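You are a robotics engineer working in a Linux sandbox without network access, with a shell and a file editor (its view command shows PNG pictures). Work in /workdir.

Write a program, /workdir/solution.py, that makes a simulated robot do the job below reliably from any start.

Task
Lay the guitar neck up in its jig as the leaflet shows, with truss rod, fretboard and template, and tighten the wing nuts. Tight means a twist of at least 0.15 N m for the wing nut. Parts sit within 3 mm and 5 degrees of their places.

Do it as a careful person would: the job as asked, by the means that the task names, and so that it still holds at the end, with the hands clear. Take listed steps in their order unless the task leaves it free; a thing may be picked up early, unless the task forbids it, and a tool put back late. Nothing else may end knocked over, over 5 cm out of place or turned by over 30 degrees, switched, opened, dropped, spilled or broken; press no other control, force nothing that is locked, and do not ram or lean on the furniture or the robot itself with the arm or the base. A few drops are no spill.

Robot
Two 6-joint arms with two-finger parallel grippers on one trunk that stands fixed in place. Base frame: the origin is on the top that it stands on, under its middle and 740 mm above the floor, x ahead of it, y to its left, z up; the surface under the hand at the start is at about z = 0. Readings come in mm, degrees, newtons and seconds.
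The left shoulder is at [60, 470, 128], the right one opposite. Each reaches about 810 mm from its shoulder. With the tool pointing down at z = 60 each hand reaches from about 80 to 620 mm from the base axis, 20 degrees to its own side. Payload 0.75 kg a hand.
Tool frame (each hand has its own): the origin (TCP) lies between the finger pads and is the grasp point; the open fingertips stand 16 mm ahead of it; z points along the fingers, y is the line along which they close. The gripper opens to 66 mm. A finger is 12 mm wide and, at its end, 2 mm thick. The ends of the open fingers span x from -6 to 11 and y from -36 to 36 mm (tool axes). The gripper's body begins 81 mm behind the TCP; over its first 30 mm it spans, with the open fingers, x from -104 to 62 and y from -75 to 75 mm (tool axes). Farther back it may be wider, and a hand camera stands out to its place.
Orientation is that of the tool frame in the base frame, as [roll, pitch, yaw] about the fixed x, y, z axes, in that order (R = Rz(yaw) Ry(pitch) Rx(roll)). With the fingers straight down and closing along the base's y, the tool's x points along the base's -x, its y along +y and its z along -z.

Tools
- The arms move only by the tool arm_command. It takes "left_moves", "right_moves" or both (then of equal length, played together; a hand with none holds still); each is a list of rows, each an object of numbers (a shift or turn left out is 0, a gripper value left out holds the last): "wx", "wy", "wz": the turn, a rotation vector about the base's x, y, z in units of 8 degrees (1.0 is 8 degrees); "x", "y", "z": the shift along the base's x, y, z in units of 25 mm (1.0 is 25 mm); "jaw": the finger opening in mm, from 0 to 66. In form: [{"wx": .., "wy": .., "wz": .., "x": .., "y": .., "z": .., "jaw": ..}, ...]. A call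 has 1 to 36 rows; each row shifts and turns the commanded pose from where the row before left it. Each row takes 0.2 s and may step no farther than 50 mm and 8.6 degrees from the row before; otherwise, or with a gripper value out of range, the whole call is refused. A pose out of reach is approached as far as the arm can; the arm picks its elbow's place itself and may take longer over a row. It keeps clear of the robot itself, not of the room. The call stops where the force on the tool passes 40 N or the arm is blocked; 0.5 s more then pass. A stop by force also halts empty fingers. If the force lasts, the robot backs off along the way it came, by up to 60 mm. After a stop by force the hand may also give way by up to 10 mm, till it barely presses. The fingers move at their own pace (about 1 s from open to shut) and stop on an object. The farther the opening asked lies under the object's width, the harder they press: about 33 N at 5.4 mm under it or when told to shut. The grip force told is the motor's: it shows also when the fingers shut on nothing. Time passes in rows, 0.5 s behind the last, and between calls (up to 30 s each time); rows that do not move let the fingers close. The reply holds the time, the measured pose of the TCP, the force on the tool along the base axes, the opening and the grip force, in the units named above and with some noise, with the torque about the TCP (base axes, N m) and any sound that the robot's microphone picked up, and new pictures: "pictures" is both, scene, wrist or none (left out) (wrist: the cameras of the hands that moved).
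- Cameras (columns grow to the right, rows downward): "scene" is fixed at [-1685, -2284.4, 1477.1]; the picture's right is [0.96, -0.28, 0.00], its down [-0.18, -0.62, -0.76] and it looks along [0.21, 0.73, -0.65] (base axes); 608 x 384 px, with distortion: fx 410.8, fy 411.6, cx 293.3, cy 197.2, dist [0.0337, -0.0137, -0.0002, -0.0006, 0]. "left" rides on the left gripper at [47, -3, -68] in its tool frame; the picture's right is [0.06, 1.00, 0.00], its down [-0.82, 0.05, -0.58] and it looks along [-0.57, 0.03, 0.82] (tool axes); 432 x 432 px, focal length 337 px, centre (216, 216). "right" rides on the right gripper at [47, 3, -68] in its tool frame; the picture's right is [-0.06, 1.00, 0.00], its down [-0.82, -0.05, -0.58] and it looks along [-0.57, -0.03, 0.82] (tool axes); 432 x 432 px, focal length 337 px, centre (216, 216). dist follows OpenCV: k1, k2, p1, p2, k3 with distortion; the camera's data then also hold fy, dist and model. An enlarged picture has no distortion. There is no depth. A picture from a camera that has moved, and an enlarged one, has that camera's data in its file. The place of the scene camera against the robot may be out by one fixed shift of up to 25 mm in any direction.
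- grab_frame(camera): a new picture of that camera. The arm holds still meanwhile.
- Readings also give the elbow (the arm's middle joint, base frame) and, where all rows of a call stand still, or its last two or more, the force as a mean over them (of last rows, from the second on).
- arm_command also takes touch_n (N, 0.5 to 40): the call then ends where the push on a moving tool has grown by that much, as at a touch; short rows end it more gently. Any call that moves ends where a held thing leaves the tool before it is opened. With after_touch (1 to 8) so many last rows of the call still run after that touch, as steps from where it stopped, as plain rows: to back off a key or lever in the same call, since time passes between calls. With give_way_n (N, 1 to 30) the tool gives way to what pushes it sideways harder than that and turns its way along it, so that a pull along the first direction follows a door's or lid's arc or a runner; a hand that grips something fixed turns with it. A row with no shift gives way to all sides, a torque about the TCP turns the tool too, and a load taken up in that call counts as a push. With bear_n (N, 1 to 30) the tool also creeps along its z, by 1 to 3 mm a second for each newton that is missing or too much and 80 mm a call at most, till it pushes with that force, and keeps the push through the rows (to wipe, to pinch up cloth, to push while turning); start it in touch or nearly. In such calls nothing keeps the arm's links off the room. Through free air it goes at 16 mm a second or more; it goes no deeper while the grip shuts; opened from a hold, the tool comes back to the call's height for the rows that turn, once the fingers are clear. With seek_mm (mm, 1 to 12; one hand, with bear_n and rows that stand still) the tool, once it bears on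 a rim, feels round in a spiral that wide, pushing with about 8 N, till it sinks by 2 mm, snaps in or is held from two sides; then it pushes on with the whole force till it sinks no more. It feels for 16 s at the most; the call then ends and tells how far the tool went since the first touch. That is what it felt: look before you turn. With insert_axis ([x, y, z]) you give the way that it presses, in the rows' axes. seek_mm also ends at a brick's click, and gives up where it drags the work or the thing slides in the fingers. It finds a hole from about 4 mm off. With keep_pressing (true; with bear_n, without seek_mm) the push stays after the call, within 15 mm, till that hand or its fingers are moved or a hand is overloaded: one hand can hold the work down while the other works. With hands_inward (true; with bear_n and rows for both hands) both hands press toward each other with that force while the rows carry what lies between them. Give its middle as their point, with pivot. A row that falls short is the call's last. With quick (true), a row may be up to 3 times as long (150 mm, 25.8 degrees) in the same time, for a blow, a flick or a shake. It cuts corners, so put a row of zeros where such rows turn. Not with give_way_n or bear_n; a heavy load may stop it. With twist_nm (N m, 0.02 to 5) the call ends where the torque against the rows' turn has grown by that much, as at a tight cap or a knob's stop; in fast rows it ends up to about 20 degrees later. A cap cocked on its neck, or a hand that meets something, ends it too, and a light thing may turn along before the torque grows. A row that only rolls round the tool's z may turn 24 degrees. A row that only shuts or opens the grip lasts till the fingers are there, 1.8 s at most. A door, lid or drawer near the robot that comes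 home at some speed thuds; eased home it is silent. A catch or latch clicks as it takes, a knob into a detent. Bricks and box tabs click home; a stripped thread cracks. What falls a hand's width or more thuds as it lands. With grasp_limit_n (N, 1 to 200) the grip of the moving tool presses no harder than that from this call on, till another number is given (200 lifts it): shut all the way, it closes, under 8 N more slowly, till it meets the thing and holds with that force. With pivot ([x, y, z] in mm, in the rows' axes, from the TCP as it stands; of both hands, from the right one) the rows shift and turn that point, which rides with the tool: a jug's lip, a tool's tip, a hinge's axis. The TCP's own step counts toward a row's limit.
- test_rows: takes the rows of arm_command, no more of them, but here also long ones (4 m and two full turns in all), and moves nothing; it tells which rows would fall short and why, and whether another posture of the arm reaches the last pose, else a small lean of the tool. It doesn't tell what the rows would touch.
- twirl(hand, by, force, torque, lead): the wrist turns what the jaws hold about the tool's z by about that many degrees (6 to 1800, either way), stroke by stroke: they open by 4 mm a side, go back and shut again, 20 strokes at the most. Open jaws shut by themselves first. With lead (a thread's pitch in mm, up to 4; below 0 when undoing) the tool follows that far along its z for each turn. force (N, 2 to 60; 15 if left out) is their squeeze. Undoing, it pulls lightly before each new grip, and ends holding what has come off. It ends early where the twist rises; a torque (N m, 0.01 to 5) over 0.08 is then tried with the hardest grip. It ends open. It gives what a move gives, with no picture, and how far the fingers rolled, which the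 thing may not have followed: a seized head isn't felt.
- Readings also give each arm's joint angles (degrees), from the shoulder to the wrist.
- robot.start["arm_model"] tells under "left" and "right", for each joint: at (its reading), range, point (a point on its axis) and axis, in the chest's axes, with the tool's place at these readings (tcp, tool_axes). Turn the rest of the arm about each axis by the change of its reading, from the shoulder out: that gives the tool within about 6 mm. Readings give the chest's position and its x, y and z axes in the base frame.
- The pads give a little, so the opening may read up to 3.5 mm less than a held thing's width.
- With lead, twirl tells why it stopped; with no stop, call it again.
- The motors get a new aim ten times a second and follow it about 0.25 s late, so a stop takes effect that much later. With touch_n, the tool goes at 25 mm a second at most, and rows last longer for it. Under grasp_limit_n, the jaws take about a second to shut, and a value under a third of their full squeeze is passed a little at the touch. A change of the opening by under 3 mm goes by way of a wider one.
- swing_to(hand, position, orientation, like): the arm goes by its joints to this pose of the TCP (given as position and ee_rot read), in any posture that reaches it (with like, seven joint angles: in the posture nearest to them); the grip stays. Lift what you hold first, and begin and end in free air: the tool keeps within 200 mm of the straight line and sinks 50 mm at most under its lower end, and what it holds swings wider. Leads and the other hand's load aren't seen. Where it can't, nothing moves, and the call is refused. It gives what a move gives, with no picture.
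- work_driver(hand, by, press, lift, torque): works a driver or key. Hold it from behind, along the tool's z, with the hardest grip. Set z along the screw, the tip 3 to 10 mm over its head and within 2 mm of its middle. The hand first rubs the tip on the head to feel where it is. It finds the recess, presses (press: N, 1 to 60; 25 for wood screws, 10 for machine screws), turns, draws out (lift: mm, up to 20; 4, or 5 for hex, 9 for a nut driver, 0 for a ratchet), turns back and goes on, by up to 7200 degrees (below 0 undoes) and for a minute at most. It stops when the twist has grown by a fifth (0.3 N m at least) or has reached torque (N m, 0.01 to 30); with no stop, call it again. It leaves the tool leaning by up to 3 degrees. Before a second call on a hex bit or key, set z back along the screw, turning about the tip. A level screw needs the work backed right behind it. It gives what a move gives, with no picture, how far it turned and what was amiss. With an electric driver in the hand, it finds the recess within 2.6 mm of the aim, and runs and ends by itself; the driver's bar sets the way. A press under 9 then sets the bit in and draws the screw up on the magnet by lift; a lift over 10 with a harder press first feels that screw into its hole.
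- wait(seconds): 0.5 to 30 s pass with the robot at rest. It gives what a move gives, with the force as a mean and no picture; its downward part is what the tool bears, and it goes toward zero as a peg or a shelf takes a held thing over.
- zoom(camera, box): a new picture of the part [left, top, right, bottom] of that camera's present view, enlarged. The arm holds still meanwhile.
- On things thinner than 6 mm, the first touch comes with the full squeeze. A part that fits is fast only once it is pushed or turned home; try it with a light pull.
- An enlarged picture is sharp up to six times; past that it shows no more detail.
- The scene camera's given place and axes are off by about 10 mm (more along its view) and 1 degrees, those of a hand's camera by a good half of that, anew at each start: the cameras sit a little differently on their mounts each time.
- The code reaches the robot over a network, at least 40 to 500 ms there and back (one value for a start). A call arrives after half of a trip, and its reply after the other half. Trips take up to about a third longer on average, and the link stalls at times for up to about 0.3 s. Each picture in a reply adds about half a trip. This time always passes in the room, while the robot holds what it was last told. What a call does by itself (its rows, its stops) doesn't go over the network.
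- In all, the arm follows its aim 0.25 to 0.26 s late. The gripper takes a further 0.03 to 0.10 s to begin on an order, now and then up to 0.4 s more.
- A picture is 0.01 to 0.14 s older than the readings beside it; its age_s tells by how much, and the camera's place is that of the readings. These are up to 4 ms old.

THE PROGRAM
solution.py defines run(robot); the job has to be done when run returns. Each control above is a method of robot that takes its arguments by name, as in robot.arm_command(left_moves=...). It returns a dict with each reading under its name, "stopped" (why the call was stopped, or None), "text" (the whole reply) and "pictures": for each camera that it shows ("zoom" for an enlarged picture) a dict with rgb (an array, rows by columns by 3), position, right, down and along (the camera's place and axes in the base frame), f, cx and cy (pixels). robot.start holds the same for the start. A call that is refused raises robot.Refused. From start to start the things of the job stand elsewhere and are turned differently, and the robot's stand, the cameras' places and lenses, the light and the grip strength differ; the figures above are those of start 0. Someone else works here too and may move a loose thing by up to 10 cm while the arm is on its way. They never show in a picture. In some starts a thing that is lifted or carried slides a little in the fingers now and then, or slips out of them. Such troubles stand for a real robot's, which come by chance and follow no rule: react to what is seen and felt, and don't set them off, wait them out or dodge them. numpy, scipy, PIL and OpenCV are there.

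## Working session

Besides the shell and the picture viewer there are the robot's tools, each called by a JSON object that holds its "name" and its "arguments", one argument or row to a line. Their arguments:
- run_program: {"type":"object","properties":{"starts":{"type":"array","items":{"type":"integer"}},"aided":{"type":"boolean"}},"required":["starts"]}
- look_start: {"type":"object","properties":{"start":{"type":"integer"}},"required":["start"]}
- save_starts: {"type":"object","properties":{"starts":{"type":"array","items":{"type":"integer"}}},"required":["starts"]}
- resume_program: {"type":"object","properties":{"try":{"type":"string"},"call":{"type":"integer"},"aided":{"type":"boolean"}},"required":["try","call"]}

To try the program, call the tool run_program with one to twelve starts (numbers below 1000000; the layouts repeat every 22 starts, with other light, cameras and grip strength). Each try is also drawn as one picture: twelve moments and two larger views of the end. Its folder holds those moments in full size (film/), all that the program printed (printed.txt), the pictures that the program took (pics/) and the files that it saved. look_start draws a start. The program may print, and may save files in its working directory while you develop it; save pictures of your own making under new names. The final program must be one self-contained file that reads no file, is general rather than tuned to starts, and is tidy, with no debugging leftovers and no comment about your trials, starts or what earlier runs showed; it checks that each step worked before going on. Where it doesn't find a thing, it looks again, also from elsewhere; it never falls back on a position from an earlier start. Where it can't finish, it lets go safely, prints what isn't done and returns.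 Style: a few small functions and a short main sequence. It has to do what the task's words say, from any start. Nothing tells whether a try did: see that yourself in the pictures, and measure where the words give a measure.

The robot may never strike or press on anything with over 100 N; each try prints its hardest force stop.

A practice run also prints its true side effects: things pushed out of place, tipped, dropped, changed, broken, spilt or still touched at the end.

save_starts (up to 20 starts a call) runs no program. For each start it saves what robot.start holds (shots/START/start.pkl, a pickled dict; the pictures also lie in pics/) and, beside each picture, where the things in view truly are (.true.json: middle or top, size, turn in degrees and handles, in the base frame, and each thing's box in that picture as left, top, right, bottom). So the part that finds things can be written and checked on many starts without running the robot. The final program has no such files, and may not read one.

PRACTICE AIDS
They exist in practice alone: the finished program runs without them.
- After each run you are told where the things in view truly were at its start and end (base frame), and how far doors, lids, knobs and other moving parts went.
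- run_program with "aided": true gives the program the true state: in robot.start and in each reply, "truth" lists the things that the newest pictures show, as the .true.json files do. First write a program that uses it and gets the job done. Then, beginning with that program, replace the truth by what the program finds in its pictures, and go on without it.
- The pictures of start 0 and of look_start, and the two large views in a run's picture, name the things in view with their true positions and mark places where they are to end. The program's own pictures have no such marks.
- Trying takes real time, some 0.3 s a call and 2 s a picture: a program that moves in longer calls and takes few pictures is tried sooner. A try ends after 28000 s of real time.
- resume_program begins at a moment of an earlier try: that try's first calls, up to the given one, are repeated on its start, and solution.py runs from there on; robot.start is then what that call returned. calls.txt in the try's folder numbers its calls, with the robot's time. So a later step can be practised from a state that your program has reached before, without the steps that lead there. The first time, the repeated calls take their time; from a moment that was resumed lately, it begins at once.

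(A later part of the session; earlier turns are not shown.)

```bash
cd /workdir && cat src/e_arm* src/f_find*
```

```text
# ---------------------------------------------------------------- moving an arm

REACH = 600                                           # shoulder to wrist, with the elbow still a little bent
CLEAR = 150                                           # at this height a hand and its load clear all on the bench
RUN_UP = np.array([1.2, 2.2, 1.8, 1.5, -1.5, 2])      # degrees of travel that take up the friction of each joint
LAG = np.array([-.28, .25, .05, -.18, .15, -.27])     # usual degrees from aim to reading after such a run-up
BACKLASH = np.array([.55, 1.1, 1.3, .35, -.4, .5])    # how much more a joint trails when it goes the other way
FINGER_TIP, BODY = 16.5, np.array(list(product((-104, -20, 62), (-75, 0, 75), [-81])))
MAST = np.linspace([0, 0, 0], [0, 0, 400], 21)
SLIDE = spread([8, 1, 6], [1.5, 6, 1.5])              # how far a part may slide in the fingers, in the tool's axes
FREE_VIEW = 22                                        # degrees from the tool's z at which the fingers hide least


def row_between(start, end):
    twist = twist_to(end, start)
    return dict(zip(('x', 'y', 'z', 'wx', 'wy', 'wz'), np.r_[twist[:3] / 25, np.degrees(twist[3:]) / 8].tolist()))


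def gripper_corners(opening):
    """The tips and roots of the fingers and the gripper's body, in the tool's frame."""
    tips, roots = (product(xs, (-opening / 2 - thick, opening / 2 + thick), [z])
                   for xs, thick, z in (((-2.5, 6.5), 2, FINGER_TIP), ((-22, 30), 32, -41)))
    return np.array([*tips, *roots, *BODY])


class Arm:
    """An arm with its gripper and camera. It takes true poses; aim holds the joint angles told to the motors."""

    def __init__(self, robot, world, hand):
        self.robot, self.world, self.hand, self.chain = robot, world, hand, world.chains[hand]
        self.shoulder, self.aim, self.lag = self.chain.points[1], self.chain.home, LAG
        self.bench, self.hold, self.adrift = None, None, True
        self.clockwise = np.sign(self.chain.axes[5] @ self.chain.tool[:3, 2])
        self.gaps = [np.eye(6, 7) * np.c_[[.3, .3, .3, .1, .1, .1]]]
        self.read(robot.start)
        self.note_gap(robot.start['pictures'][hand])

    @property
    def tool(self):
        return self.world[self.hand]

    @property
    def roll(self):
        """The wrist's turn, clockwise as seen from behind the fingers."""
        return self.world.joints[self.hand][5] * self.clockwise

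    @property
    def give(self):
        """By how many mm something holds the tool above its aim."""
        return (self.chain.forward(self.world.joints[self.hand] - self.lag)[0] - self.chain.forward(self.aim)[0])[2, 3]

    @property
    def is_up(self):
        return self.tool[2, 3] > CLEAR - 18

    @property
    def load(self):
        return next((part for part in self.world.parts() if self.world.parent[part] == self.hand), None)

    @property
    def holds(self):
        width = self.hold.width
        return max(width - 6, width / 3) < self.opening < min(width + 5, width * 1.3)

    def read(self, reply):
        self.reading = pose(reply[f'{self.hand}_position'], rot('xyz', reply[f'{self.hand}_ee_rot']))
        joints = np.array(reply[f'{self.hand}_joint angles'])[JOINTS]
        self.world.follow(self.hand, self.chain.inverse(self.reading, joints)[0])
        self.opening, self.push = reply[f'{self.hand}_width'], reply[f'{self.hand}_wrist_force'][2]
        self.stopped = reply.get('stopped') or ('out of reach' if 'out of reach' in reply.get('text', '') else None)

    def arrive(self, reply, aim=None):
        """Takes the reply to a move. Tells whether the move got to its aim."""
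        self.read(reply)
        self.aim = aim
        if self.stopped or aim is None:
            self.aim, self.adrift = self.world.joints[self.hand] - self.lag, True
        if self.load and not self.holds:
            raise Slipped('slips from the fingers')
        return not self.stopped

    def wrist(self, T):
        return apply(T, [0, 0, -200]) - self.shoulder

    def joints_for(self, T, seed=None):
        """The aim for a pose; at the very end of its reach the tool leans a little."""
        stretch = norm(self.wrist(T))
        axis = np.cross(T[:3, 2], self.wrist(T) / stretch)
        T = moved(T, np.r_[0, 0, 0, axis / (axis @ axis + 1e-6) * max(0, stretch - REACH) / 200])
        return self.chain.inverse(T, seed)[0] - self.world.offsets(self.hand) - self.lag

    def strain(self, T, opening=66, wound=False):
        """How awkward a pose is; infinite where it is out of reach or meets the arm's base, the mast or the bench.
        A wound wrist is ready for a long clockwise turn."""
        stretch, corners = norm(self.wrist(T)), apply(T, gripper_corners(opening))
        mast = apply(inv(T), MAST)
        room = np.r_[norm(corners[:, :2] - self.shoulder[:2], axis=1) - np.where(corners[:, 2] < 108, 108, 72),
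                     norm(corners[:, :2], axis=1).min() - 60, corners[-len(BODY):, 2].min() - 6,
                     norm(mast - np.clip(mast, BODY.min(0) - [0, 0, 30], BODY.max(0)), axis=1).min() - 32]
        if stretch > REACH + 5 or room.min() < 0:
            return np.inf
        roll = (self.chain.guess(T)[5] + 180) % 360 - 180
        winding = abs(roll + 130 * self.clockwise) if wound else max(0, abs(roll) - 110)
        return np.interp(stretch, [520, 590, 605], [0, 2, 8]) + np.maximum(0, 20 - room).sum() / 2.5 + winding / 20

    def reaches(self, T, opening=66):
        q, miss = self.chain.inverse(T)
        return self.strain(T, opening) < np.inf and miss < .1 and abs(q[5]) < 163 and 15 < q[4] < 120

    def clears_base(self, T, opening):
        """Asks the robot whether the hand, at that opening, can come down to a pose close by the arm's own base."""
        inward = self.shoulder[:2] - T[:2, 3]
        if norm(inward) > 170:
            return True
        if abs(self.opening - opening) > 2:
            self.set_jaw(opening)
        T = flat(*2 * inward / norm(inward), 0) @ T
        over, *down = (self.joints_for(X) for X in (self.overhead(T), raised(T, 14), T))
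        rows = self.rows([*np.linspace(self.aim, over, 8)[1:], down[0] - RUN_UP, *down])
        return 'fall short' not in self.robot.test_rows(**rows)['text']

    def overhead(self, T):
        """The pose lifted clear of the bench, and drawn toward the shoulder if it would be out of reach."""
        T = raised(T, max(0, CLEAR - T[2, 3]))
        wrist = self.wrist(T)
        return flat(*wrist[:2] * min(0, np.sqrt((REACH - 4) ** 2 - wrist[2] ** 2) / norm(wrist[:2]) - 1), 0) @ T

    def rows_to(self, start, end, step, turn):
        """How many rows lie between two aims, at that many mm and degrees a row."""
        twist = twist_to(self.chain.forward(end)[0], self.chain.forward(start)[0])
        return max(norm(twist[:3]) / step, np.degrees(norm(twist[3:])) / turn) + 1e-6

    def rows(self, aims, jaw=None):
        poses = [self.chain.forward(q)[0] for q in [self.aim, *aims]]
        rows = [row_between(*pair) for pair in zip(poses, poses[1:])]
        if jaw is not None:
            rows[0]['jaw'] = jaw
        return {f'{self.hand}_moves': rows}

    def send(self, aims, jaw=None, **options):
        """Plays a row for each aim, or more where one would be too long. Tells whether all of them ran."""
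        turn = 24 if options.get('quick') else 8.4
        aims = np.vstack([np.linspace(a, b, 2 + int(max(self.rows_to(a, b, 48, turn), abs(b - a)[5] / 24)))[1:]
                          for a, b in zip([self.aim, *aims], aims)])
        return all(self.arrive(self.robot.arm_command(**self.rows(batch, jaw), **options), batch[-1])
                   for batch in np.array_split(aims, -(-len(aims) // 36)))

    def glide(self, path, step=45, turn=8, **options):
        """Eases along a path of aims, by at most step mm and turn degrees a row."""
        path = np.vstack([self.aim] + [np.linspace(a, b, 2 + int(abs(b - a).max() / 3))[1:]
                                       for a, b in zip([self.aim, *path], path)])
        length = np.cumsum([0] + [self.rows_to(a, b, step, turn) for a, b in zip(path, path[1:])])
        count = np.arange(1, int(length[-1] + 1.7) + 2)
        marks = np.cumsum(np.minimum(np.minimum(count, count[::-1]), 2.5))
        marks *= length[-1] / marks[-1]
        return self.send(np.transpose([np.interp(marks, length, joint) for joint in path.T]), **options)

    def straight(self, start, end, seed):
        """Aims along the straight line between two poses, with each joint's backlash taken up."""
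        twist, aims = twist_to(end, start), [seed]
        for share in np.linspace(0, 1, 2 + int(norm(twist[:3]) / 20)):
            aims.append(self.joints_for(moved(start, twist * share), aims[-1]))
        against = np.clip(.5 - 2.5 * np.gradient(aims[1:], axis=0) * np.sign(RUN_UP), 0, 1)
        return list(aims[1:] - BACKLASH * against)

    def shift(self, T, **options):
        return self.glide(self.straight(self.tool, T, self.aim), **options)

    def lift(self, height):
        return self.shift(raised(self.tool, height), step=12)

    def nudged(self, distance, way=(0, 0, -1)):
        return self.chain.inverse(pose(np.multiply(way, distance)) @ self.chain.forward(self.aim)[0], self.aim)[0]

    def lower(self, depth, step=5):
        """Lowers the aim, wherever the tool is; what stops the tool is pressed the harder."""
        return self.glide([self.nudged(bit) for bit in np.linspace(0, depth, 2 + int(abs(depth) / 10))[1:]], step=step)

    def bear_down(self, gap):
        """Lowers the tool by about gap, till something bears it. Tells whether something does."""
        for depth in (gap + 3, 3, 3):
            if not self.lower(depth) or self.give > 2:
                return True
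        return False

    def seek(self):
        """Bears down and feels round till the held part sinks in as far as it goes."""
        rows = {f'{self.hand}_moves': [{'z': 0}] * 2}
        self.arrive(self.robot.arm_command(**rows, bear_n=6, seek_mm=4, insert_axis=[0, 0, -1]))

    def swing(self, T):
        """Goes quickly to a pose in free air."""
        q = self.joints_for(T)
        aim = self.chain.forward(q)[0]
        angles = Rotation.from_matrix(aim[:3, :3]).as_euler('xyz', degrees=True)
        try:
            reply = self.robot.swing_to(hand=self.hand, position=aim[:3, 3].tolist(), orientation=angles.tolist(),
                                        like=np.insert(q, 2, 0).tolist())
        except self.robot.Refused:
            return self.glide([q])
        self.adrift = False
        return self.arrive(reply, q)

    def rise(self):
        return self.is_up or self.shift(self.overhead(self.tool))

    def travel(self, T):
        """Up, over and down to a pose."""
        return self.rise() and self.swing(self.overhead(T)) and (T[2, 3] > CLEAR - 1 or self.shift(T))

    def settle(self, T, tolerance, radius=0, tries=4):
        """Comes to a pose by the same run-up again and again, until all within radius of the tool is that near."""
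        if self.adrift:
            self.swing(self.tool)
        for attempt in range(tries):
            q = self.joints_for(T, self.aim)
            if not self.send([q - RUN_UP * share for share in (1, 1, .66, .33, 0)]):
                return False
            change = (self.world.joints[self.hand] - q - self.lag) * max(.3, 1 / (1 + attempt / 2))
            self.lag = np.clip(self.lag + change, LAG - 1.5, LAG + 1.5)
            miss = twist_to(T, self.tool)
            if np.hypot(norm(miss[:2]), miss[5] * radius) < tolerance:
                break
        return True

    def set_jaw(self, opening):
        """A stop by force halts the fingers too; then they are told once more."""
        return self.send([self.aim] * 2, jaw=opening) or self.send([self.aim] * 2, jaw=opening)

    def viewpoint(self, point, distance, slant=4, avoid=None):
        """A pose from which the camera sees a point, if it can at that slant, with the tool well away from avoid."""
        yaw = np.degrees(np.arctan2(*(point - self.shoulder)[1::-1]))
        ways = product(range(4, 65, 6), range(-60, 61, 30), (0, 50, 100))
        for slant, swerve, back in sorted(ways, key=lambda way: abs(way[0] - slant) + abs(way[1]) / 2 + way[2] / 3):
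            turn = rot('yz', [FREE_VIEW - slant, yaw + swerve]) @ DOWN[:3, :3]
            sight, nearest = turn @ rot('y', -FREE_VIEW)[:, 2], point - turn @ given_mount(self.hand)[:3, 3]
            T = pose(nearest - sight * max(distance + back, (nearest[2] - CLEAR) / sight[2]), turn)
            if (avoid is None or norm(T[:2, 3] - avoid[:2]) > 260) and self.reaches(T):
                return T

    def park(self):
        spot = flat(270, 400 * SIDE[self.hand], 220) @ DOWN
        if norm(self.tool[:3, 3] - spot[:3, 3]) > 30:
            self.travel(spot)

    def note_gap(self, data):
        """Notes how a picture's place differs from what the readings make of it, and gives the picture's data back.
        The gap is made up of a shift in the base frame and one on the gripper."""
        gap = data['position'] - (self.reading @ given_mount(self.hand))[:3, 3]
        self.gaps.append(np.c_[np.eye(3), self.reading[:3, :3], gap])
        return data

    def shoot(self, point=None, radius=0):
        """A picture's data; with a radius, an enlarged picture of what lies that near the point."""
        if not radius:
            return self.note_gap(self.robot.grab_frame(camera=self.hand)['pictures'][self.hand])
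        whole = self.robot.start['pictures'][self.hand]
        seen, size = apply(inv(self.world[self.hand, 'camera']), point), len(whole['rgb'])
        half = int(np.clip(radius * whole['f'] / seen[2], size / 12, size / 2))
        centre = np.int32(np.clip(seen[:2] / seen[2] * whole['f'] + size / 2, half, size - half))
        return self.robot.zoom(camera=self.hand, box=np.r_[centre - half, centre + half].tolist())['pictures']['zoom']

    def develop(self, data):
        """The picture, with the joint angles at which it was taken."""
        gaps = np.vstack(self.gaps)
        shifts = np.linalg.lstsq(gaps[:, :6], gaps[:, 6], rcond=None)[0]
        axes = Rotation.from_matrix(np.transpose([data['right'], data['down'], data['along']])).as_matrix()
        tool = pose(data['position'] - shifts[:3], axes) @ inv(given_mount(self.hand)) @ pose(-shifts[3:])
        joints = self.chain.inverse(tool, self.world.joints[self.hand])[0]
        return Picture(data, self.hand, joints, self.opening, self.bench)

    def look(self, point=None, radius=0):
        return self.develop(self.shoot(point, radius))

    def inspect(self, part, doubt, zoom=0):
        """Looks at a part that may have moved by about doubt; if it does not match well, allows for much more.
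        Tells whether it shows."""
        world = self.world
        picture = self.look(world[part][:3, 3], zoom)
        if kind_of(part) == 'nut':
            return world.see_nut(picture, part, doubt)
        world.loosen(part, doubt)
        before, share = world.snapshot(), world.see(picture)[part] or 0
        if share < SURE + .15:
            after = world.snapshot()
            world.restore(before)
            world.loosen(part, SLIDE if world.parent[part] in SIDE else 4 * doubt)
            if (world.see(picture)[part] or 0) > max(SURE, share + .2):
                return True
            world.restore(after)
        return share > GOOD
# ---------------------------------------------------------------- finding the parts

BARS, NUTS, PINS = ([f'{kind} {k}' for k in range(count)] for kind, count in (('bar', 2), ('nut', 4), ('pin', 2)))
LOOSE = [['neck'], ['board'], ['rod'], ['template'], ['block'], BARS, NUTS]
LEAST_SCORE = dict(jig=.2, neck=.5, rod=.6, board=.5, template=.28, bar=.55, block=.6, nut=.73)
LIES_AT = dict(rod=REST_TOP, board=REST_TOP, template=REST_TOP)
RADIUS = dict(neck=330, rod=214, board=210, template=65, bar=46, block=45, pin=0, nut=0)
# A large part that has fallen may lie at these heights, and askew by about these angles.
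STACK = (0, 14, 28, 42, 56)
ASKEW = dict(neck=(8, 2, 4), rod=(.5, 5, 4), board=(14, 3, 4), template=(5, 5, 4), bar=(12, 3, 4), block=(.1, .1, 4))
BENCH = (50, -600, 690, 680)
# x, y, z, yaw and pitch of the left hand for pictures that cover its half of the bench
SURVEY = [(290, 145, 250, -29, 18), (428, 276, 224, -6, 19), (479, 584, 343, -90, 16), (269, 477, 305, 108, 29),
          (169, 174, 366, 89, 32)]
SECOND_SURVEY = [(370, 145, 312, -154, 21), (395, 585, 279, -20, 21), (471, 320, 373, 142, 33),
                 (236, 445, 294, 98, 28), (112, 148, 323, -4, 12)]


def survey(arms, views):
    """Pictures of the whole bench."""
    pictures = []
    for arm in arms:
        side, shots = SIDE[arm.hand], []
        if arm.bench is not None:
            clear_the_way(arms, arm)
        for x, y, z, yaw, pitch in views:
            arm.travel(pose([x, y * side, z], rot('yz', [pitch, yaw * side])) @ DOWN)
            shots.append(arm.shoot())
        arm.park()
        if arm.bench is None:
            arm.bench = bench_colour([shot['rgb'] for shot in shots])
        pictures += [arm.develop(shot) for shot in shots]
    return pictures


def covers(world, part, point, margin):
    """Whether a point lies over a part's outline."""
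    corners = SHAPES[kind_of(part)].edges[:, :2]
    inside = apply(inv(world[part]), point)[:2]
    return (inside > corners.min(0) - margin).all() and (inside < corners.max(0) + margin).all()


def is_taken(world, others, T):
    on_robot = norm(T[:2, 3]) < 55 or norm(abs(T[:2, 3]) - [60, 470]) < 95
    return on_robot or any(covers(world, other, T[:3, 3], 6) for other in others)


def locate(world, pictures, parts):
    """Searches the pictures for like parts that lie on the bench, and enters them. Gives those still missing.
    Their edges must bear a find out, except for nuts, which are too small for that from afar."""
    kind, missing = kind_of(parts[0]), list(parts)
    views = [(picture, world.camera_of(picture)) for picture in pictures]
    for score, T in search(views, SHAPES[kind], np.eye(4), LIES_AT.get(kind, 0), BENCH):
        if missing and score > LEAST_SCORE[kind] and not is_taken(world, world.parts(), T):
            before, (shift, turn) = world.snapshot(), dict(jig=(20, 3), nut=(6, 15)).get(kind, (6, 4))
            world.put(missing[0], T, spread([shift, shift, .1], [.03, .03, turn]))
            if kind == 'nut' or max(world.see_again(pictures, missing[0])) > SURE:
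                missing.pop(0)
            else:
                world.restore(before)
    return missing


def find_all(world, arms):
    wanted = [['jig'], *LOOSE]
    for views in (SURVEY, SECOND_SURVEY):
        pictures = survey(arms, views)
        for picture in pictures[::3]:
            world.match(picture, picture.hand, picture.fingers, [])
        wanted = [missing for parts in wanted if (missing := locate(world, pictures, parts))]
        if not wanted:
            break
    else:
        raise Trouble(f'not found: {", ".join(sum(wanted, []))}')
    for pin, y in zip(PINS, (22, -22)):
        world.put(pin, flat(0, y, BLOCK_THICK / 2), spread(.3, .5), 'block')


def clear_the_way(arms, arm):
    for other in arms:
        if other is not arm:
            other.park()


def call_arm(arms, point):
    """The arm that is nearer to a point; the other one makes way."""
    arm = min(arms, key=lambda arm: norm(arm.shoulder - point))
    clear_the_way(arms, arm)
    return arm


def go_look(arms, point, distance, slant=4):
    """Brings the nearer hand's camera to a point. Gives that arm, or None."""
    arm = call_arm(arms, point)
    view = arm.viewpoint(point, distance, slant)
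    return arm if view is not None and arm.travel(view) else None


def look_round(world, arms, points):
    """Pictures of three points, each at another slant."""
    pictures = []
    for point, slant in zip(points, (4, 28, 16)):
        if arm := go_look(arms, point * [1, 1, 0], 360, slant):
            pictures.append(arm.look())
            world.see(pictures[-1])
    return pictures


def guesses(world, pictures, part, last, area):
    """The likeliest poses of a part that may have fallen anywhere; those near its last pose come first."""
    kind, views = kind_of(part), [(picture, world.camera_of(picture)) for picture in pictures]
    ways, floors = rests(part)[:1 + (kind == 'pin')], STACK if RADIUS[kind] else [world.top]
    found = [find for way, floor in product(ways, floors) for find in search(views, SHAPES[kind], way, floor, area)]
    if kind == 'block':
        found = [(score, T @ flat(0, 0, 0, 180 * (T[:3, 0] @ last[:3, 0] < 0))) for score, T in found]
    found.sort(key=lambda find: min(norm((find[1] - last)[:2, 3]), 250) / 500 - find[0] - min(find[1][2, 3], 10) / 60)
    like = [other for other in world.parts() if kind_of(other) == kind or (other, kind) == ('rod', 'pin')]
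    return [T for score, T in found if score > .3 and not is_taken(world, like, T)][:10]


def fit_best(world, pictures, part, poses, ways):
    """Enters a large part where its edges fit best, from these poses and ways of lying. Tells whether they fit."""
    before, fits = world.snapshot(), []
    for T, way in product(poses, ways):
        world.put(part, T @ way, np.zeros(6))
        world.loosen(part, spread(7, ASKEW[kind_of(part)]), T[:3, :3])
        shares = world.see_again(pictures, part)
        if max(shares) > SURE:
            fits.append((np.mean(shares), world.snapshot()))
        world.restore(before)
    if fits:
        world.restore(max(fits, key=lambda fit: fit[0])[1])
    return bool(fits)


def rod_colour(world, picture, base, colour, xs):
    """At which points of a grid across the rod a picture shows that colour; four of them make a mm."""
    grid = np.dstack(np.meshgrid(xs, np.arange(-20, 20, .25), [7]))
    return picture.likeness(picture.project(apply(inv(world.camera_of(picture)) @ base, grid)), COLOUR[colour]) > .2


def examine_rod(world, arms, pictures):
    """Tells at which end the rod has its brass nut and, by its width from straight above, if it lies on its side."""
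    base, rest = footing('rod', world['rod']), rest_of('rod', world['rod'])
    base = max((base, base @ flat(24, 0, 0, 180)), key=lambda T: sum(
        rod_colour(world, picture, T, 'brass', range(-212, -190, 3)).sum() for picture in pictures))
    views = [(arm, arm.overhead(flat(*base[:3, 3], yaw_of(base) + spin) @ DOWN)) for arm in arms for spin in (0, 180)]
    arm, view = min(views, key=lambda way: way[0].strain(way[1]) + norm((way[1] - base)[:2, 3]))
    clear_the_way(arms, arm)
    if arm.reaches(view) and arm.travel(view):
        pictures = [*pictures, arm.look()]
        world.see(pictures[-1], [part for part in world.parts() if part not in ('rod', *NUTS)])
        width = np.percentile(rod_colour(world, pictures[-1], base, 'blue', range(-100, 101, 10)).sum(0) / 4, 70)
        rest = rests('rod')[int(width > 8.6)]
    fit_best(world, pictures, 'rod', [base], [rest])


def visit(world, arms, part, poses):
    """Goes to see a small part at each of these poses, till it shows. Tells whether it did."""
    for T in poses:
        world.put(part, T, spread([4, 4, .5], [.03, .03, 8]))
        if arm := go_look(arms, T[:3, 3], 200, 22):
            picture = arm.look(apply(T, [0, 0, 10]), 60)
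            if world.see_nut(picture, part, spread(0, 0), .4) if part in NUTS else (world.see(picture)[part] or 0) > .5:
                return True
    world.forget(part)
    return False


def find_again(world, arms, part):
    """Looks for a part that is not where it was thought to be: round that place first, then all over the bench."""
    last, radius = world[part], RADIUS[kind_of(part)]
    spot, homes = last[:2, 3], world.homes.get(part, [])
    standing = [home for home in homes if norm(home[:2, 3] - spot) < 10][-1:] + [last] * (world.parent[part] == 'neck')
    if part in PINS and visit(world, arms, part, standing):
        return
    world.forget(part)
    for views in (None, SECOND_SURVEY, SURVEY):
        ends = apply(last, [(radius * share, 0, 0) for share in (0, -.7, .7)])
        pictures = survey(arms, views) if views else look_round(world, arms, ends)
        poses = guesses(world, pictures, part, last, BENCH if views else np.r_[spot - 170, spot + 170])
        if fit_best(world, pictures, part, poses, rests(part)) if radius else visit(world, arms, part, poses):
            return part == 'rod' and examine_rod(world, arms, pictures)
    raise Trouble(f'{part} is lost')
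```

```bash
cd /workdir && cat src/g_take* src/h_place*
```

```text
# ---------------------------------------------------------------- taking a part

LEAFLET = 210       # the hands keep from going farther than this past the jig, where the leaflet leans
# Where the fingertips go on a part, how far they may slide or be skewed, and the part's width and top there.
Hold = namedtuple('Hold', 'x y height yaw slide skew width opening top')
HOLDS = dict(
    neck=[Hold(26, 0, 3, 0, 0, 0, 51.3, 66, NECK_THICK)], rod=[Hold(0, 0, 4.5, 0, 0, 0, 5.8, 24, 9)],
    board=[Hold(0, 0, .8, 0, 0, 0, 49.5, 66, BOARD_THICK)], template=[Hold(0, 1.5, .8, 4, 0, 0, 54, 66, BOARD_THICK)],
    bar=[Hold(0, 0, 4, 90, 16, 0, 24, 42, BAR_THICK)], pin=[Hold(0, 0, 17, 0, 0, 0, 6, 24, PIN_LENGTH)],
    nut=[Hold(0, 0, 0, 0, 0, 20, 14.2, 28, 18), Hold(0, 0, 10, 90, 0, 5, 34, 44, 18),
         Hold(13, 0, 10, 0, 0, 0, 3.5, 15, 18), Hold(-13, 0, 10, 0, 0, 0, 3.5, 15, 18)])
FALLEN_HOLDS = dict(nut=Hold(0, -2.5, 0, 90, 0, 0, 33, 46, 16), pin=Hold(0, -2.5, 0, 90, 0, 0, 6, 24, 6),
                    rod=Hold(0, 0, 1.5, 0, 20, 0, 9, 20, 12), bar=Hold(0, 0, 13, 90, 16, 0, 16, 32, 24))
Plan = namedtuple('Plan', 'arm hold grip leaning target')


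def has_fallen(world, part):
    return tilt_of(rest_of(part, world[part])) > 0


def grips(world, part, upright):
    """Ways to hold a part: cost, the hold, the tool's pose against the part, and that pose leaning to reach farther.
    A rod that lies on its side on its rests may be held by its edges, so that it can be rolled upright."""
    kind, rest = kind_of(part), rest_of(part, world[part])
    holds, spins, tilts, leans, rolls = HOLDS[kind], (0, 180), range(-30, 31, 10), [0], [0]
    if has_fallen(world, part):
        holds, tilts = [] if upright else [FALLEN_HOLDS[kind]], tilts if RADIUS[kind] else range(-45, 46, 5)
        if kind == 'rod' and abs(footing(part, world[part])[2, 3] - REST_TOP) < 6:
            rolls = (0, -35, 35)
    elif upright:
        holds, tilts = holds[:1], [0]
    elif kind == 'pin':
        spins = range(0, 360, 30)
    elif kind == 'nut':
        tilts = range(-40, 41, 10)
    if kind == 'bar' or holds is HOLDS['nut']:
        leans = (0, -6, 6, -12, 12)
    for rank, hold in enumerate(holds):
        slides, skews = np.unique(np.linspace(-hold.slide, hold.slide, 5)), {-hold.skew, 0, hold.skew}
        steep = (-20, 20, -28, 28) * (hold in HOLDS['nut'][2:])
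        for slide, skew, spin, tilt, lean, roll in product(slides, skews, spins, tilts, (*leans, *steep), rolls):
            place = flat(hold.x, hold.y, hold.height + abs(tilt) / 18, hold.yaw) @ flat(slide, 0, 0, spin + skew)
            place = place @ pose([0, 0, 3], rot('x', roll))
            tool, leaning = (place @ pose([0, 0, 0], rot('xy', [angle, tilt])) @ DOWN @ flat(-1, 0, 3 - FINGER_TIP)
                             for angle in (0, lean))
            cost = 8 * min(rank, 2) + abs(slide) / 10 + abs(skew) / 5 + abs(tilt) / 5 + abs(lean) / 1.5
            yield cost, hold, inv(rest) @ tool, inv(rest) @ raised(leaning, abs(lean) / 5 * (hold.height < 10))


def crowding(way, tool, others, picking=True):
    """How near the open gripper comes to the edges of other parts; infinite if it cannot get there. When it picks,
    none of them may lie between the fingers either."""
    points = apply(inv(tool), others[others[:, 2] > apply(tool, [0, 0, FINGER_TIP])[2] + 1])
    gripper = finger_shape(way.hold.opening)
    gripper.solid(BODY[:, :2], -111, -81)
    if picking:
        gripper.solid(rectangle(2, 0, 9, way.hold.opening), 0, FINGER_TIP)
    gap = min((points @ planes[:, :3].T + planes[:, 3]).max(1).min(initial=5) for planes in gripper.solids)
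    arm, opening = way.arm, way.hold.opening
    return 3 * (5 - gap) if gap > 1.5 and arm.reaches(tool, opening) and arm.clears_base(tool, opening) else np.inf


def picks(world, arms, part, upright):
    """The ways to pick a part up, with their costs, cheapest first. Ways that have failed cost more."""
    ways, source, leaflet = [], world[part], world['jig'][0, 3] + LEAFLET
    for arm, (cost, hold, grip, leaning) in product(arms, grips(world, part, upright)):
        tool = source @ leaning
        cost += max(arm.strain(raised(tool, height), hold.opening) for height in (0, 45))
        cost += max(0, (apply(tool, BODY) @ [1, 0, -.36]).max() - leaflet) / 15
        cost += 10 * sum((abs(twist_to(tool, miss)) < spread(10, 8)).all() for miss in world.misses)
        ways.append((cost, Plan(arm, hold, grip, leaning, None)))
    return sorted(ways, key=lambda option: option[0])


def plan(world, arms, part, targets, upright=False):
    """The easiest way for one arm to bring a part to one of the targets, or None."""
    best, least, others = None, np.inf, world.edges(part)
    for cost, way in picks(world, arms, part, upright):
        if cost >= least:
            break
        cost += crowding(way, world[part] @ way.leaning, others)
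        for target in targets if cost < least else []:
            tool = target @ way.grip
            total = cost + way.arm.strain(raised(tool, 12 if upright else 30), wound=upright)
            total += 70 * (1 - target[2, 2] ** 2)
            if total < least and (total := total + crowding(way, tool, others, False)) < least:
                best, least = way._replace(target=target), total
    for arm in arms:
        if arm.opening < 60:
            arm.set_jaw(66)
    return best


def container(world, part):
    return 'block' if world.parent[part] == 'block' else part


def is_there(world, arm, part, shift, turn):
    """Looks whether a part lies about where it should, and learns just where."""
    part = container(world, part)
    return arm.inspect(part, spread([shift, shift, .1], [.05, .05, turn]), zoom=70 * (RADIUS[kind_of(part)] == 0))


def make_sure(world, way, part, shift, turn):
    """Looks for a part that is about to be picked. If it does not show, the next try had better come another way."""
    if not is_there(world, way.arm, part, shift, turn):
        world.misses.append(world[part] @ way.leaning)
        raise Mishap('is not where it was')


def let_go(world, arm):
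    """Opens the fingers and draws the hand up and away, a finger that lies under the part first back."""
    if arm.load:
        world.attach(arm.load, None)
    arm.set_jaw(max(arm.hold.opening, min(round(arm.opening), 66)))
    if abs(arm.tool[2, 1]) > .3:
        arm.shift(arm.tool @ flat(0, 0, -25), step=12)
    arm.lift(45)
    arm.shift(arm.overhead(arm.tool), jaw=66)


def close_in(world, way, part):
    """Brings the open fingers down round a part. Where they go right down to the bench, its touch tells their height,
    and a look whether the part lies between them."""
    arm, hold = way.arm, way.hold
    for _ in range(3):
        tool, floor = world[part] @ way.leaning, footing(part, world[part])[2, 3]
        if not arm.settle(raised(tool, hold.top - hold.height + 5), .8, min(RADIUS[kind_of(part)], 60)):
            return False
        if hold.height:
            arm.lower(arm.tool[2, 3] - tool[2, 3] - .4)
            return True
        touches = arm.bear_down(arm.tool[2, 3] - tool[2, 3])
        gap = apply(arm.tool, gripper_corners(arm.opening))[:, 2].min() - floor
        if touches and gap < 6 and floor < 3:
            world.assume(arm.hand, None, raised(arm.tool, -gap - floor), spread([99, 99, .3], 99))
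        if arm.give > 2.5 or arm.push > 15:
            arm.lower(1.5 * (arm.push < 15) - arm.give)
        if is_there(world, arm, part, 1, 1) and gap < 6 and abs((inv(arm.tool) @ world[part] @ way.leaning)[0, 3]) < 2:
            return True
        arm.lift(hold.top + 5)
    return False


def off_the_bases(world, arms, part):
    """The shift that takes a part out from under the arms' shoulders."""
    outline = apply(world[part], SHAPES[kind_of(part)].edges[:, :3])[:, :2]
    nearest = min((point - arm.shoulder[:2] for arm in arms for point in outline), key=norm)
    return flat(*nearest * max(0, 128 / norm(nearest) - 1), 0)


def take(world, arms, way, part):
    """Grips a part and lifts it a little."""
    arm, kind = way.arm, kind_of(part)
    if way.hold.opening < 66:
        arm.set_jaw(way.hold.opening)
    arm.shift(raised(world[part] @ way.leaning, 40), jaw=way.hold.opening)
    make_sure(world, way, part, 1.5, 1)
    world.misses.append(world[part] @ way.leaning)
    if way.hold in HOLDS['pin'] and world[part][2, 3] < 3:
        on_bench = way._replace(hold=way.hold._replace(height=0), leaning=raised(way.leaning, -way.hold.height))
        if close_in(world, on_bench, part):
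            arm.lift(PIN_LENGTH + 10)
    expect(close_in(world, way, part), 'is hard to get at')
    aside, home = off_the_bases(world, arms, part), world[part]
    world.attach(part, arm.hand)
    with suppress(Slipped):
        arm.set_jaw(0)
    if not arm.holds:
        world.attach(part, 'block' if part in PINS and part not in world.homes else None)
        raise Mishap('cannot be gripped')
    world.misses.pop()
    world.homes.setdefault(part, []).append(aside @ home)
    shift, turn = dict(template=(1, 8), nut=(.4, 8)).get(kind, (.4, .4))
    world.loosen(part, spread([2 if kind == 'template' else .5, 4, .5], [8, 1.5, 4]))
    world.assume(part, arm.hand, inv(way.grip), spread([99, shift, 99], [.8, 99, turn]))
    if aside[:2, 3].any():
        arm.shift(raised(aside @ arm.tool, 12), step=12)
    arm.lift(45)


def fetch(world, arms, part, targets, upright=False):
    """Picks a part up so that it can be brought to one of the targets. Gives the plan, or None if there is none."""
    for _ in range(4):
        way, planned = plan(world, arms, part, targets, upright), world[part]
        if way is None:
            return None
        clear_the_way(arms, way.arm)
        way.arm.hold, tool = way.hold, planned @ way.leaning
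        way.arm.travel(way.arm.overhead(tool @ flat(0, 0, (CLEAR - tool[2, 3]) / tool[2, 2])))
        make_sure(world, way, part, 3, 2)
        has_room = crowding(way, world[part] @ way.leaning, world.edges(part)) < np.inf
        if has_room and (abs(twist_to(world[part], planned)) < spread(12, 12)).all():
            break
    take(world, arms, way, part)
    return way
# ---------------------------------------------------------------- putting a part in its place

# depth: from the first touch down to the place; fall: how far above it the fingers have to let go;
# near: by how much it may stop short of that; blind: whether the held part hides what it has to fit on
Seat = namedtuple('Seat', 'base pose depth spins fall near blind', defaults=([0], 0, 2, False))
# The neck's direction, and where its middle has to be then to pass the mast and the left arm's base.
TURNING = np.array([(-90, 240, 20), (-55, 220, 30), (-30, 190, 110), (0, 185, 190), (25, 195, 260), (37, 245, 305),
                    (45, 270, 295), (55, 290, 220), (90, 285, 140)])


def turning_path(arm, start, end):
    """Aims that carry the neck round, end for end."""
    aims, last, side = [arm.joints_for(start)], arm.joints_for(end), SIDE[arm.hand]
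    way = np.sign(yaw_of(arm.chain.forward((aims[0] + last) / 2)[0] @ inv(start)))
    for direction in np.linspace(-90, 90, 25) * way:
        T = flat(0, 0, 0, direction - 90 * way) @ end
        x, y = (np.interp(direction * side, TURNING[:, 0], column) for column in TURNING.T[1:])
        T[:2, 3] = x, y * side
        aims.append(arm.joints_for(T, aims[-1]))
    return aims + [last]


def holding(world, part, T):
    """The tool's pose that puts the held part at T."""
    return T @ inv(world.value[part])


def recheck(arm, part, shift, turn, zoom=0):
    """Looks how a part sits in the fingers."""
    return arm.inspect(part, spread([shift, shift / 4, shift], [turn / 3, turn, turn / 3]), zoom)


def bring(world, arm, part, T):
    """Carries the held part to a pose. A long part goes slowly and is kept level."""
    if RADIUS[kind_of(part)] < 100:
        return arm.travel(holding(world, part, T))
    recheck(arm, part, 1.5, 2)
    now = world[part]
    level = pose(now[:3, 3], rot('z', yaw_of(now) - yaw_of(T)) @ T[:3, :3])
    start, over = (arm.overhead(holding(world, part, X)) for X in (level, T))
    path = arm.straight(arm.tool, start, arm.aim)
    path += turning_path(arm, start, over) if now[:3, 0] @ T[:3, 0] < 0 else [arm.joints_for(over)]
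    if not arm.glide(path, step=25, turn=5):
        return False
    recheck(arm, part, 1.5, 2)
    return arm.shift(holding(world, part, T), step=25, turn=5)


def watch_end(world, arms, arm, part):
    """Brings the free hand's camera over the near end of a long part, or beside the tip of a pin.
    Gives that arm, if it gets there, and the part's point that it sees."""
    helper, radius = next(other for other in arms if other is not arm), RADIUS[kind_of(part)]
    end = min(([max(radius - 20, 0) * way, 0, 0] for way in (1, -1)),
              key=lambda end: norm(apply(world[part], end) - helper.shoulder))
    if radius > 100 or part in PINS:
        view = helper.viewpoint(apply(world[part], end), *(300, 4) if radius else (410, 58), avoid=arm.tool[:3, 3])
        if view is not None and helper.travel(view):
            world.see(helper.look(), [other for other in world.parts() if other != part and other not in NUTS])
            return helper, end
    return None, end


def insert(world, arm, part, seat, feel):
    """Lowers the held part into its seat bit by bit; with feel, it feels round where it stops short.
    Tells whether it is in."""
    def height():
        return (world[part] - world[seat.base] @ seat.pose)[2, 3] - seat.fall

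    aimed = height()
    while height() > 1.5:
        goal = max(min(height(), seat.depth - seat.fall + 1) - 6, -3)
        if not arm.lower(aimed - goal, step=3):
            return False
        aimed, reached = goal, height()
        if reached > goal + 4.5:
            if reached < seat.near or not feel:
                return reached < seat.near
            arm.seek()
            aimed = height()
            if aimed > reached - 1.5 or aimed < 3:
                return aimed < max(seat.near, 3)
    return True


def line_up(world, arms, arm, part, seat):
    """Brings the held part just over its seat."""
    radius = RADIUS[kind_of(part)]
    if seat.base == 'neck':
        world.loosen('neck', spread([.5, .5, .1], [.03, .02, .1]))
    recheck(arm, part, 1.5, 2)
    helper, end = watch_end(world, arms, arm, part)

    def come_over(gap, doubt, tolerance, tries):
        if helper and radius:
            world.loosen(part, spread([2.5, .2, doubt], [.1, .3, .1]))
            world.see(helper.look(apply(world[part], end), 80))
        elif helper:
            helper.inspect(part, spread([.3, .1, .3], [.1, 1, .1]), 60)
        T = raised(world[seat.base] @ seat.pose, seat.depth + gap)
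        return arm.settle(holding(world, part, T), tolerance, radius, tries)

    come_over(7, 1.5, 2, 5)
    recheck(arm, part, .3, .2)
    if part in BARS + NUTS:
        recheck(arm, part, .2, .2, zoom=32 + radius)
    return come_over(3, .5, .45, 12)


def is_seated(world, arm, part, seat):
    """Looks from the side whether a part lies in its seat."""
    kind, seen = kind_of(part), False
    corners, radius = SHAPES[kind].edges[:, :3], RADIUS[kind]
    world.put(part, seat.pose, spread([1, .6, 3], [1, .8, .2] if radius else 5), seat.base)
    for slant, distance in ((40, 170), (22, 200), (52, 230)):
        view = arm.viewpoint(world[part][:3, 3], distance + radius / 2, slant)
        if view is not None and arm.travel(view):
            seen |= arm.inspect(part, spread([.5, .3, 1], [.2, .2, .1]), zoom=60 * (radius == 0))
        if seen and abs(apply(world.value[part], corners) - apply(seat.pose, corners)).max() < 5:
            world.assume(part, seat.base, seat.pose, spread([1, 1, .2], [.2, .05, 1]))
            return True
    return False


def middle_spots(world, part):
    """Places for a part on the bench between the arms, as far as can be from the other things. A part that has
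    fallen over may be let go nearly upright, or else be laid down again the way it lies."""
    others, radius = world.edges(part)[:, :2], RADIUS[kind_of(part)]

    def room(spot):
        return norm(np.maximum(abs(others - spot) - [0, radius * (radius > 100)], 0), axis=1).min()

    x, y = max(product(range(170, 250, 15), range(-80, 81, 20)),
               key=lambda spot: min(room(spot), 95) - norm(np.subtract(spot, (225, 0))) / 6)
    spots = [flat(x, y, 0, yaw) for yaw in ((90, 270) if radius > 100 else range(0, 360, 30))]
    if not has_fallen(world, part):
        return spots
    beds = spots
    if part == 'rod':
        home = world.homes.get(part, [footing(part, world[part])])[0]
        beds = [home @ flat(0, 0, 0, 180 * (home[:3, 0] @ world[part][:3, 0] < 0))]
    return (spots + [spot @ way for spot in spots for way in LEANING[kind_of(part)]]
            + [bed @ rest_of(part, world[part]) for bed in beds])


def put_down(world, arm, part, place):
    """Lays the held part on the bench or on its rest."""
    expect(bring(world, arm, part, raised(place, 40)), 'cannot be set down')
    recheck(arm, part, 1.5, 2)
    arm.settle(holding(world, part, raised(place, 11)), 3)
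    arm.bear_down(world[part][2, 3] - place[2, 3])
    let_go(world, arm)
    rest = np.eye(4) if abs(place[2, 2]) > .72 else rest_of(part, place)
    lies, bed = world[part] @ inv(rest), place @ inv(rest)
    floor = bed[2, 3] * (tilt_of(bed) < 3)
    world.put(part, flat(*lies[:2, 3], floor, yaw_of(lies)) @ rest, spread([1, 1, .1 + floor / 8], [.03, .03, 1]))


def free_hand(world, arm):
    """Lays down what a hand still holds, a long part where it was taken from, and draws the hand clear."""
    if part := arm.load:
        with suppress(Slipped):
            arm.set_jaw(0)
        arm.hold = arm.hold._replace(width=max(arm.opening, 3))
        places = [home for home in world.homes[part] if RADIUS[kind_of(part)] > 100 and tilt_of(home) < 3]
        places += middle_spots(world, part)
        with suppress(Mishap):
            if arm.holds and arm.lift(45):
                put_down(world, arm, part, max(places, key=lambda place: arm.reaches(holding(world, part, place))))
    if arm.load or arm.opening < 60 or not arm.is_up:
        let_go(world, arm)


def persist(step, world, arms, part, seat):
    """Runs a step with a part till it works. After each mishap it frees the hands and finds the part again."""
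    for tries_left in reversed(range(7)):
        try:
            return step(world, arms, part, seat)
        except Mishap as mishap:
            if not tries_left:
                raise Trouble(f'{part} {mishap}') from None
            for arm in arms:
                free_hand(world, arm)
            find_again(world, arms, container(world, part))


def preview(world, arms, seat):
    """Looks at a seat with an empty hand, since the neck may have shifted between its stops."""
    if arm := go_look(arms, (world[seat.base] @ seat.pose)[:3, 3], 230):
        world.loosen('board', spread([.5, .3, 0], 0))
        arm.inspect(seat.base, spread([1, .7, .1], [.03, .02, .15]))


def pick_for(world, arms, part, seat):
    """Picks a part up for its seat, by way of the bench's middle if it has fallen over or no arm reaches both.
    Gives the plan, and the seat as the part is turned."""
    for _ in range(4):
        if seat.blind:
            preview(world, arms, seat)
        seats = [seat._replace(pose=seat.pose @ flat(0, 0, 0, spin)) for spin in seat.spins]
        targets = [world[seat.base] @ turned.pose for turned in seats]
        if not has_fallen(world, part) and (way := fetch(world, arms, part, targets, part in NUTS)):
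            return way, next(turned for turned, target in zip(seats, targets) if target is way.target)
        way = fetch(world, arms, part, middle_spots(world, part))
        expect(way, 'is out of reach')
        put_down(world, way.arm, part, way.target)
        expect(is_there(world, way.arm, part, 2, 3), 'does not stay where it is put')
    raise Mishap('is out of reach')


def lower_into(world, arms, way, part, seat):
    """Carries the held part to its seat and tries a few times to get it in. If it slips out just over the seat,
    it may have fallen in."""
    arm = way.arm
    try:
        expect(bring(world, arm, part, raised(world[seat.base] @ seat.pose, seat.depth + 25)), 'cannot be carried')
        for attempt in range(4):
            expect(RADIUS[kind_of(part)] < 100 or tilt_of(way.grip @ world.value[part]) < 7, 'tips in the fingers')
            feel = attempt % 2 and not seat.fall
            if line_up(world, arms, arm, part, seat) and insert(world, arm, part, seat, feel):
                return
            arm.lift(25)
        raise Mishap('does not go in')
    except Slipped:
        if (abs(world[part] - world[seat.base] @ seat.pose)[:3, 3] > [8, 8, seat.depth + 40]).any():
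            raise


def put_in(world, arms, part, seat):
    """Puts a part in its seat and lets go. Gives the arm that did it, and the seat as the part is turned."""
    way, seat = pick_for(world, arms, part, seat)
    lower_into(world, arms, way, part, seat)
    let_go(world, way.arm)
    return way.arm, seat


def fit_in(world, arms, part, seat):
    arm, seat = put_in(world, arms, part, seat)
    expect(is_seated(world, arm, part, seat), 'does not lie right')


def rub(world, arms, rod):
    """Presses the shut fingers on the rod and draws it a little toward the heel."""
    way = picks(world, arms, rod, False)[0][1]
    arm, tool = way.arm, raised(world[rod] @ way.grip, way.hold.top - way.hold.height)
    clear_the_way(arms, arm)
    arm.set_jaw(0)
    if arm.travel(raised(tool, 20)) and arm.settle(raised(tool, 8), .8) and arm.bear_down(8):
        arm.glide([arm.nudged(-20, world[rod][:3, 0])], step=2)
    arm.lift(45)
    arm.set_jaw(66)


def fit_rod(world, arms, rod, seat):
    """Drops the rod into its slot, unless it has fallen in already. Where an end catches on the rim, it rubs it in."""
    def lies_in():
        return is_seated(world, call_arm(arms, world[rod][:3, 3]), rod, seat)

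    if (abs(apply(inv(world[seat.base] @ seat.pose) @ world[rod], [(-200, 0, 4), (200, 0, 4)])[:, 1]) < 12).all():
        if lies_in():
            return
        find_again(world, arms, rod)
    put_in(world, arms, rod, seat)
    if not lies_in():
        _, aside, above = (world.value[rod] - seat.pose)[:3, 3]
        expect(abs(aside) < 2 < above, 'does not lie right')
        rub(world, arms, rod)
        expect(lies_in(), 'does not lie right')
```

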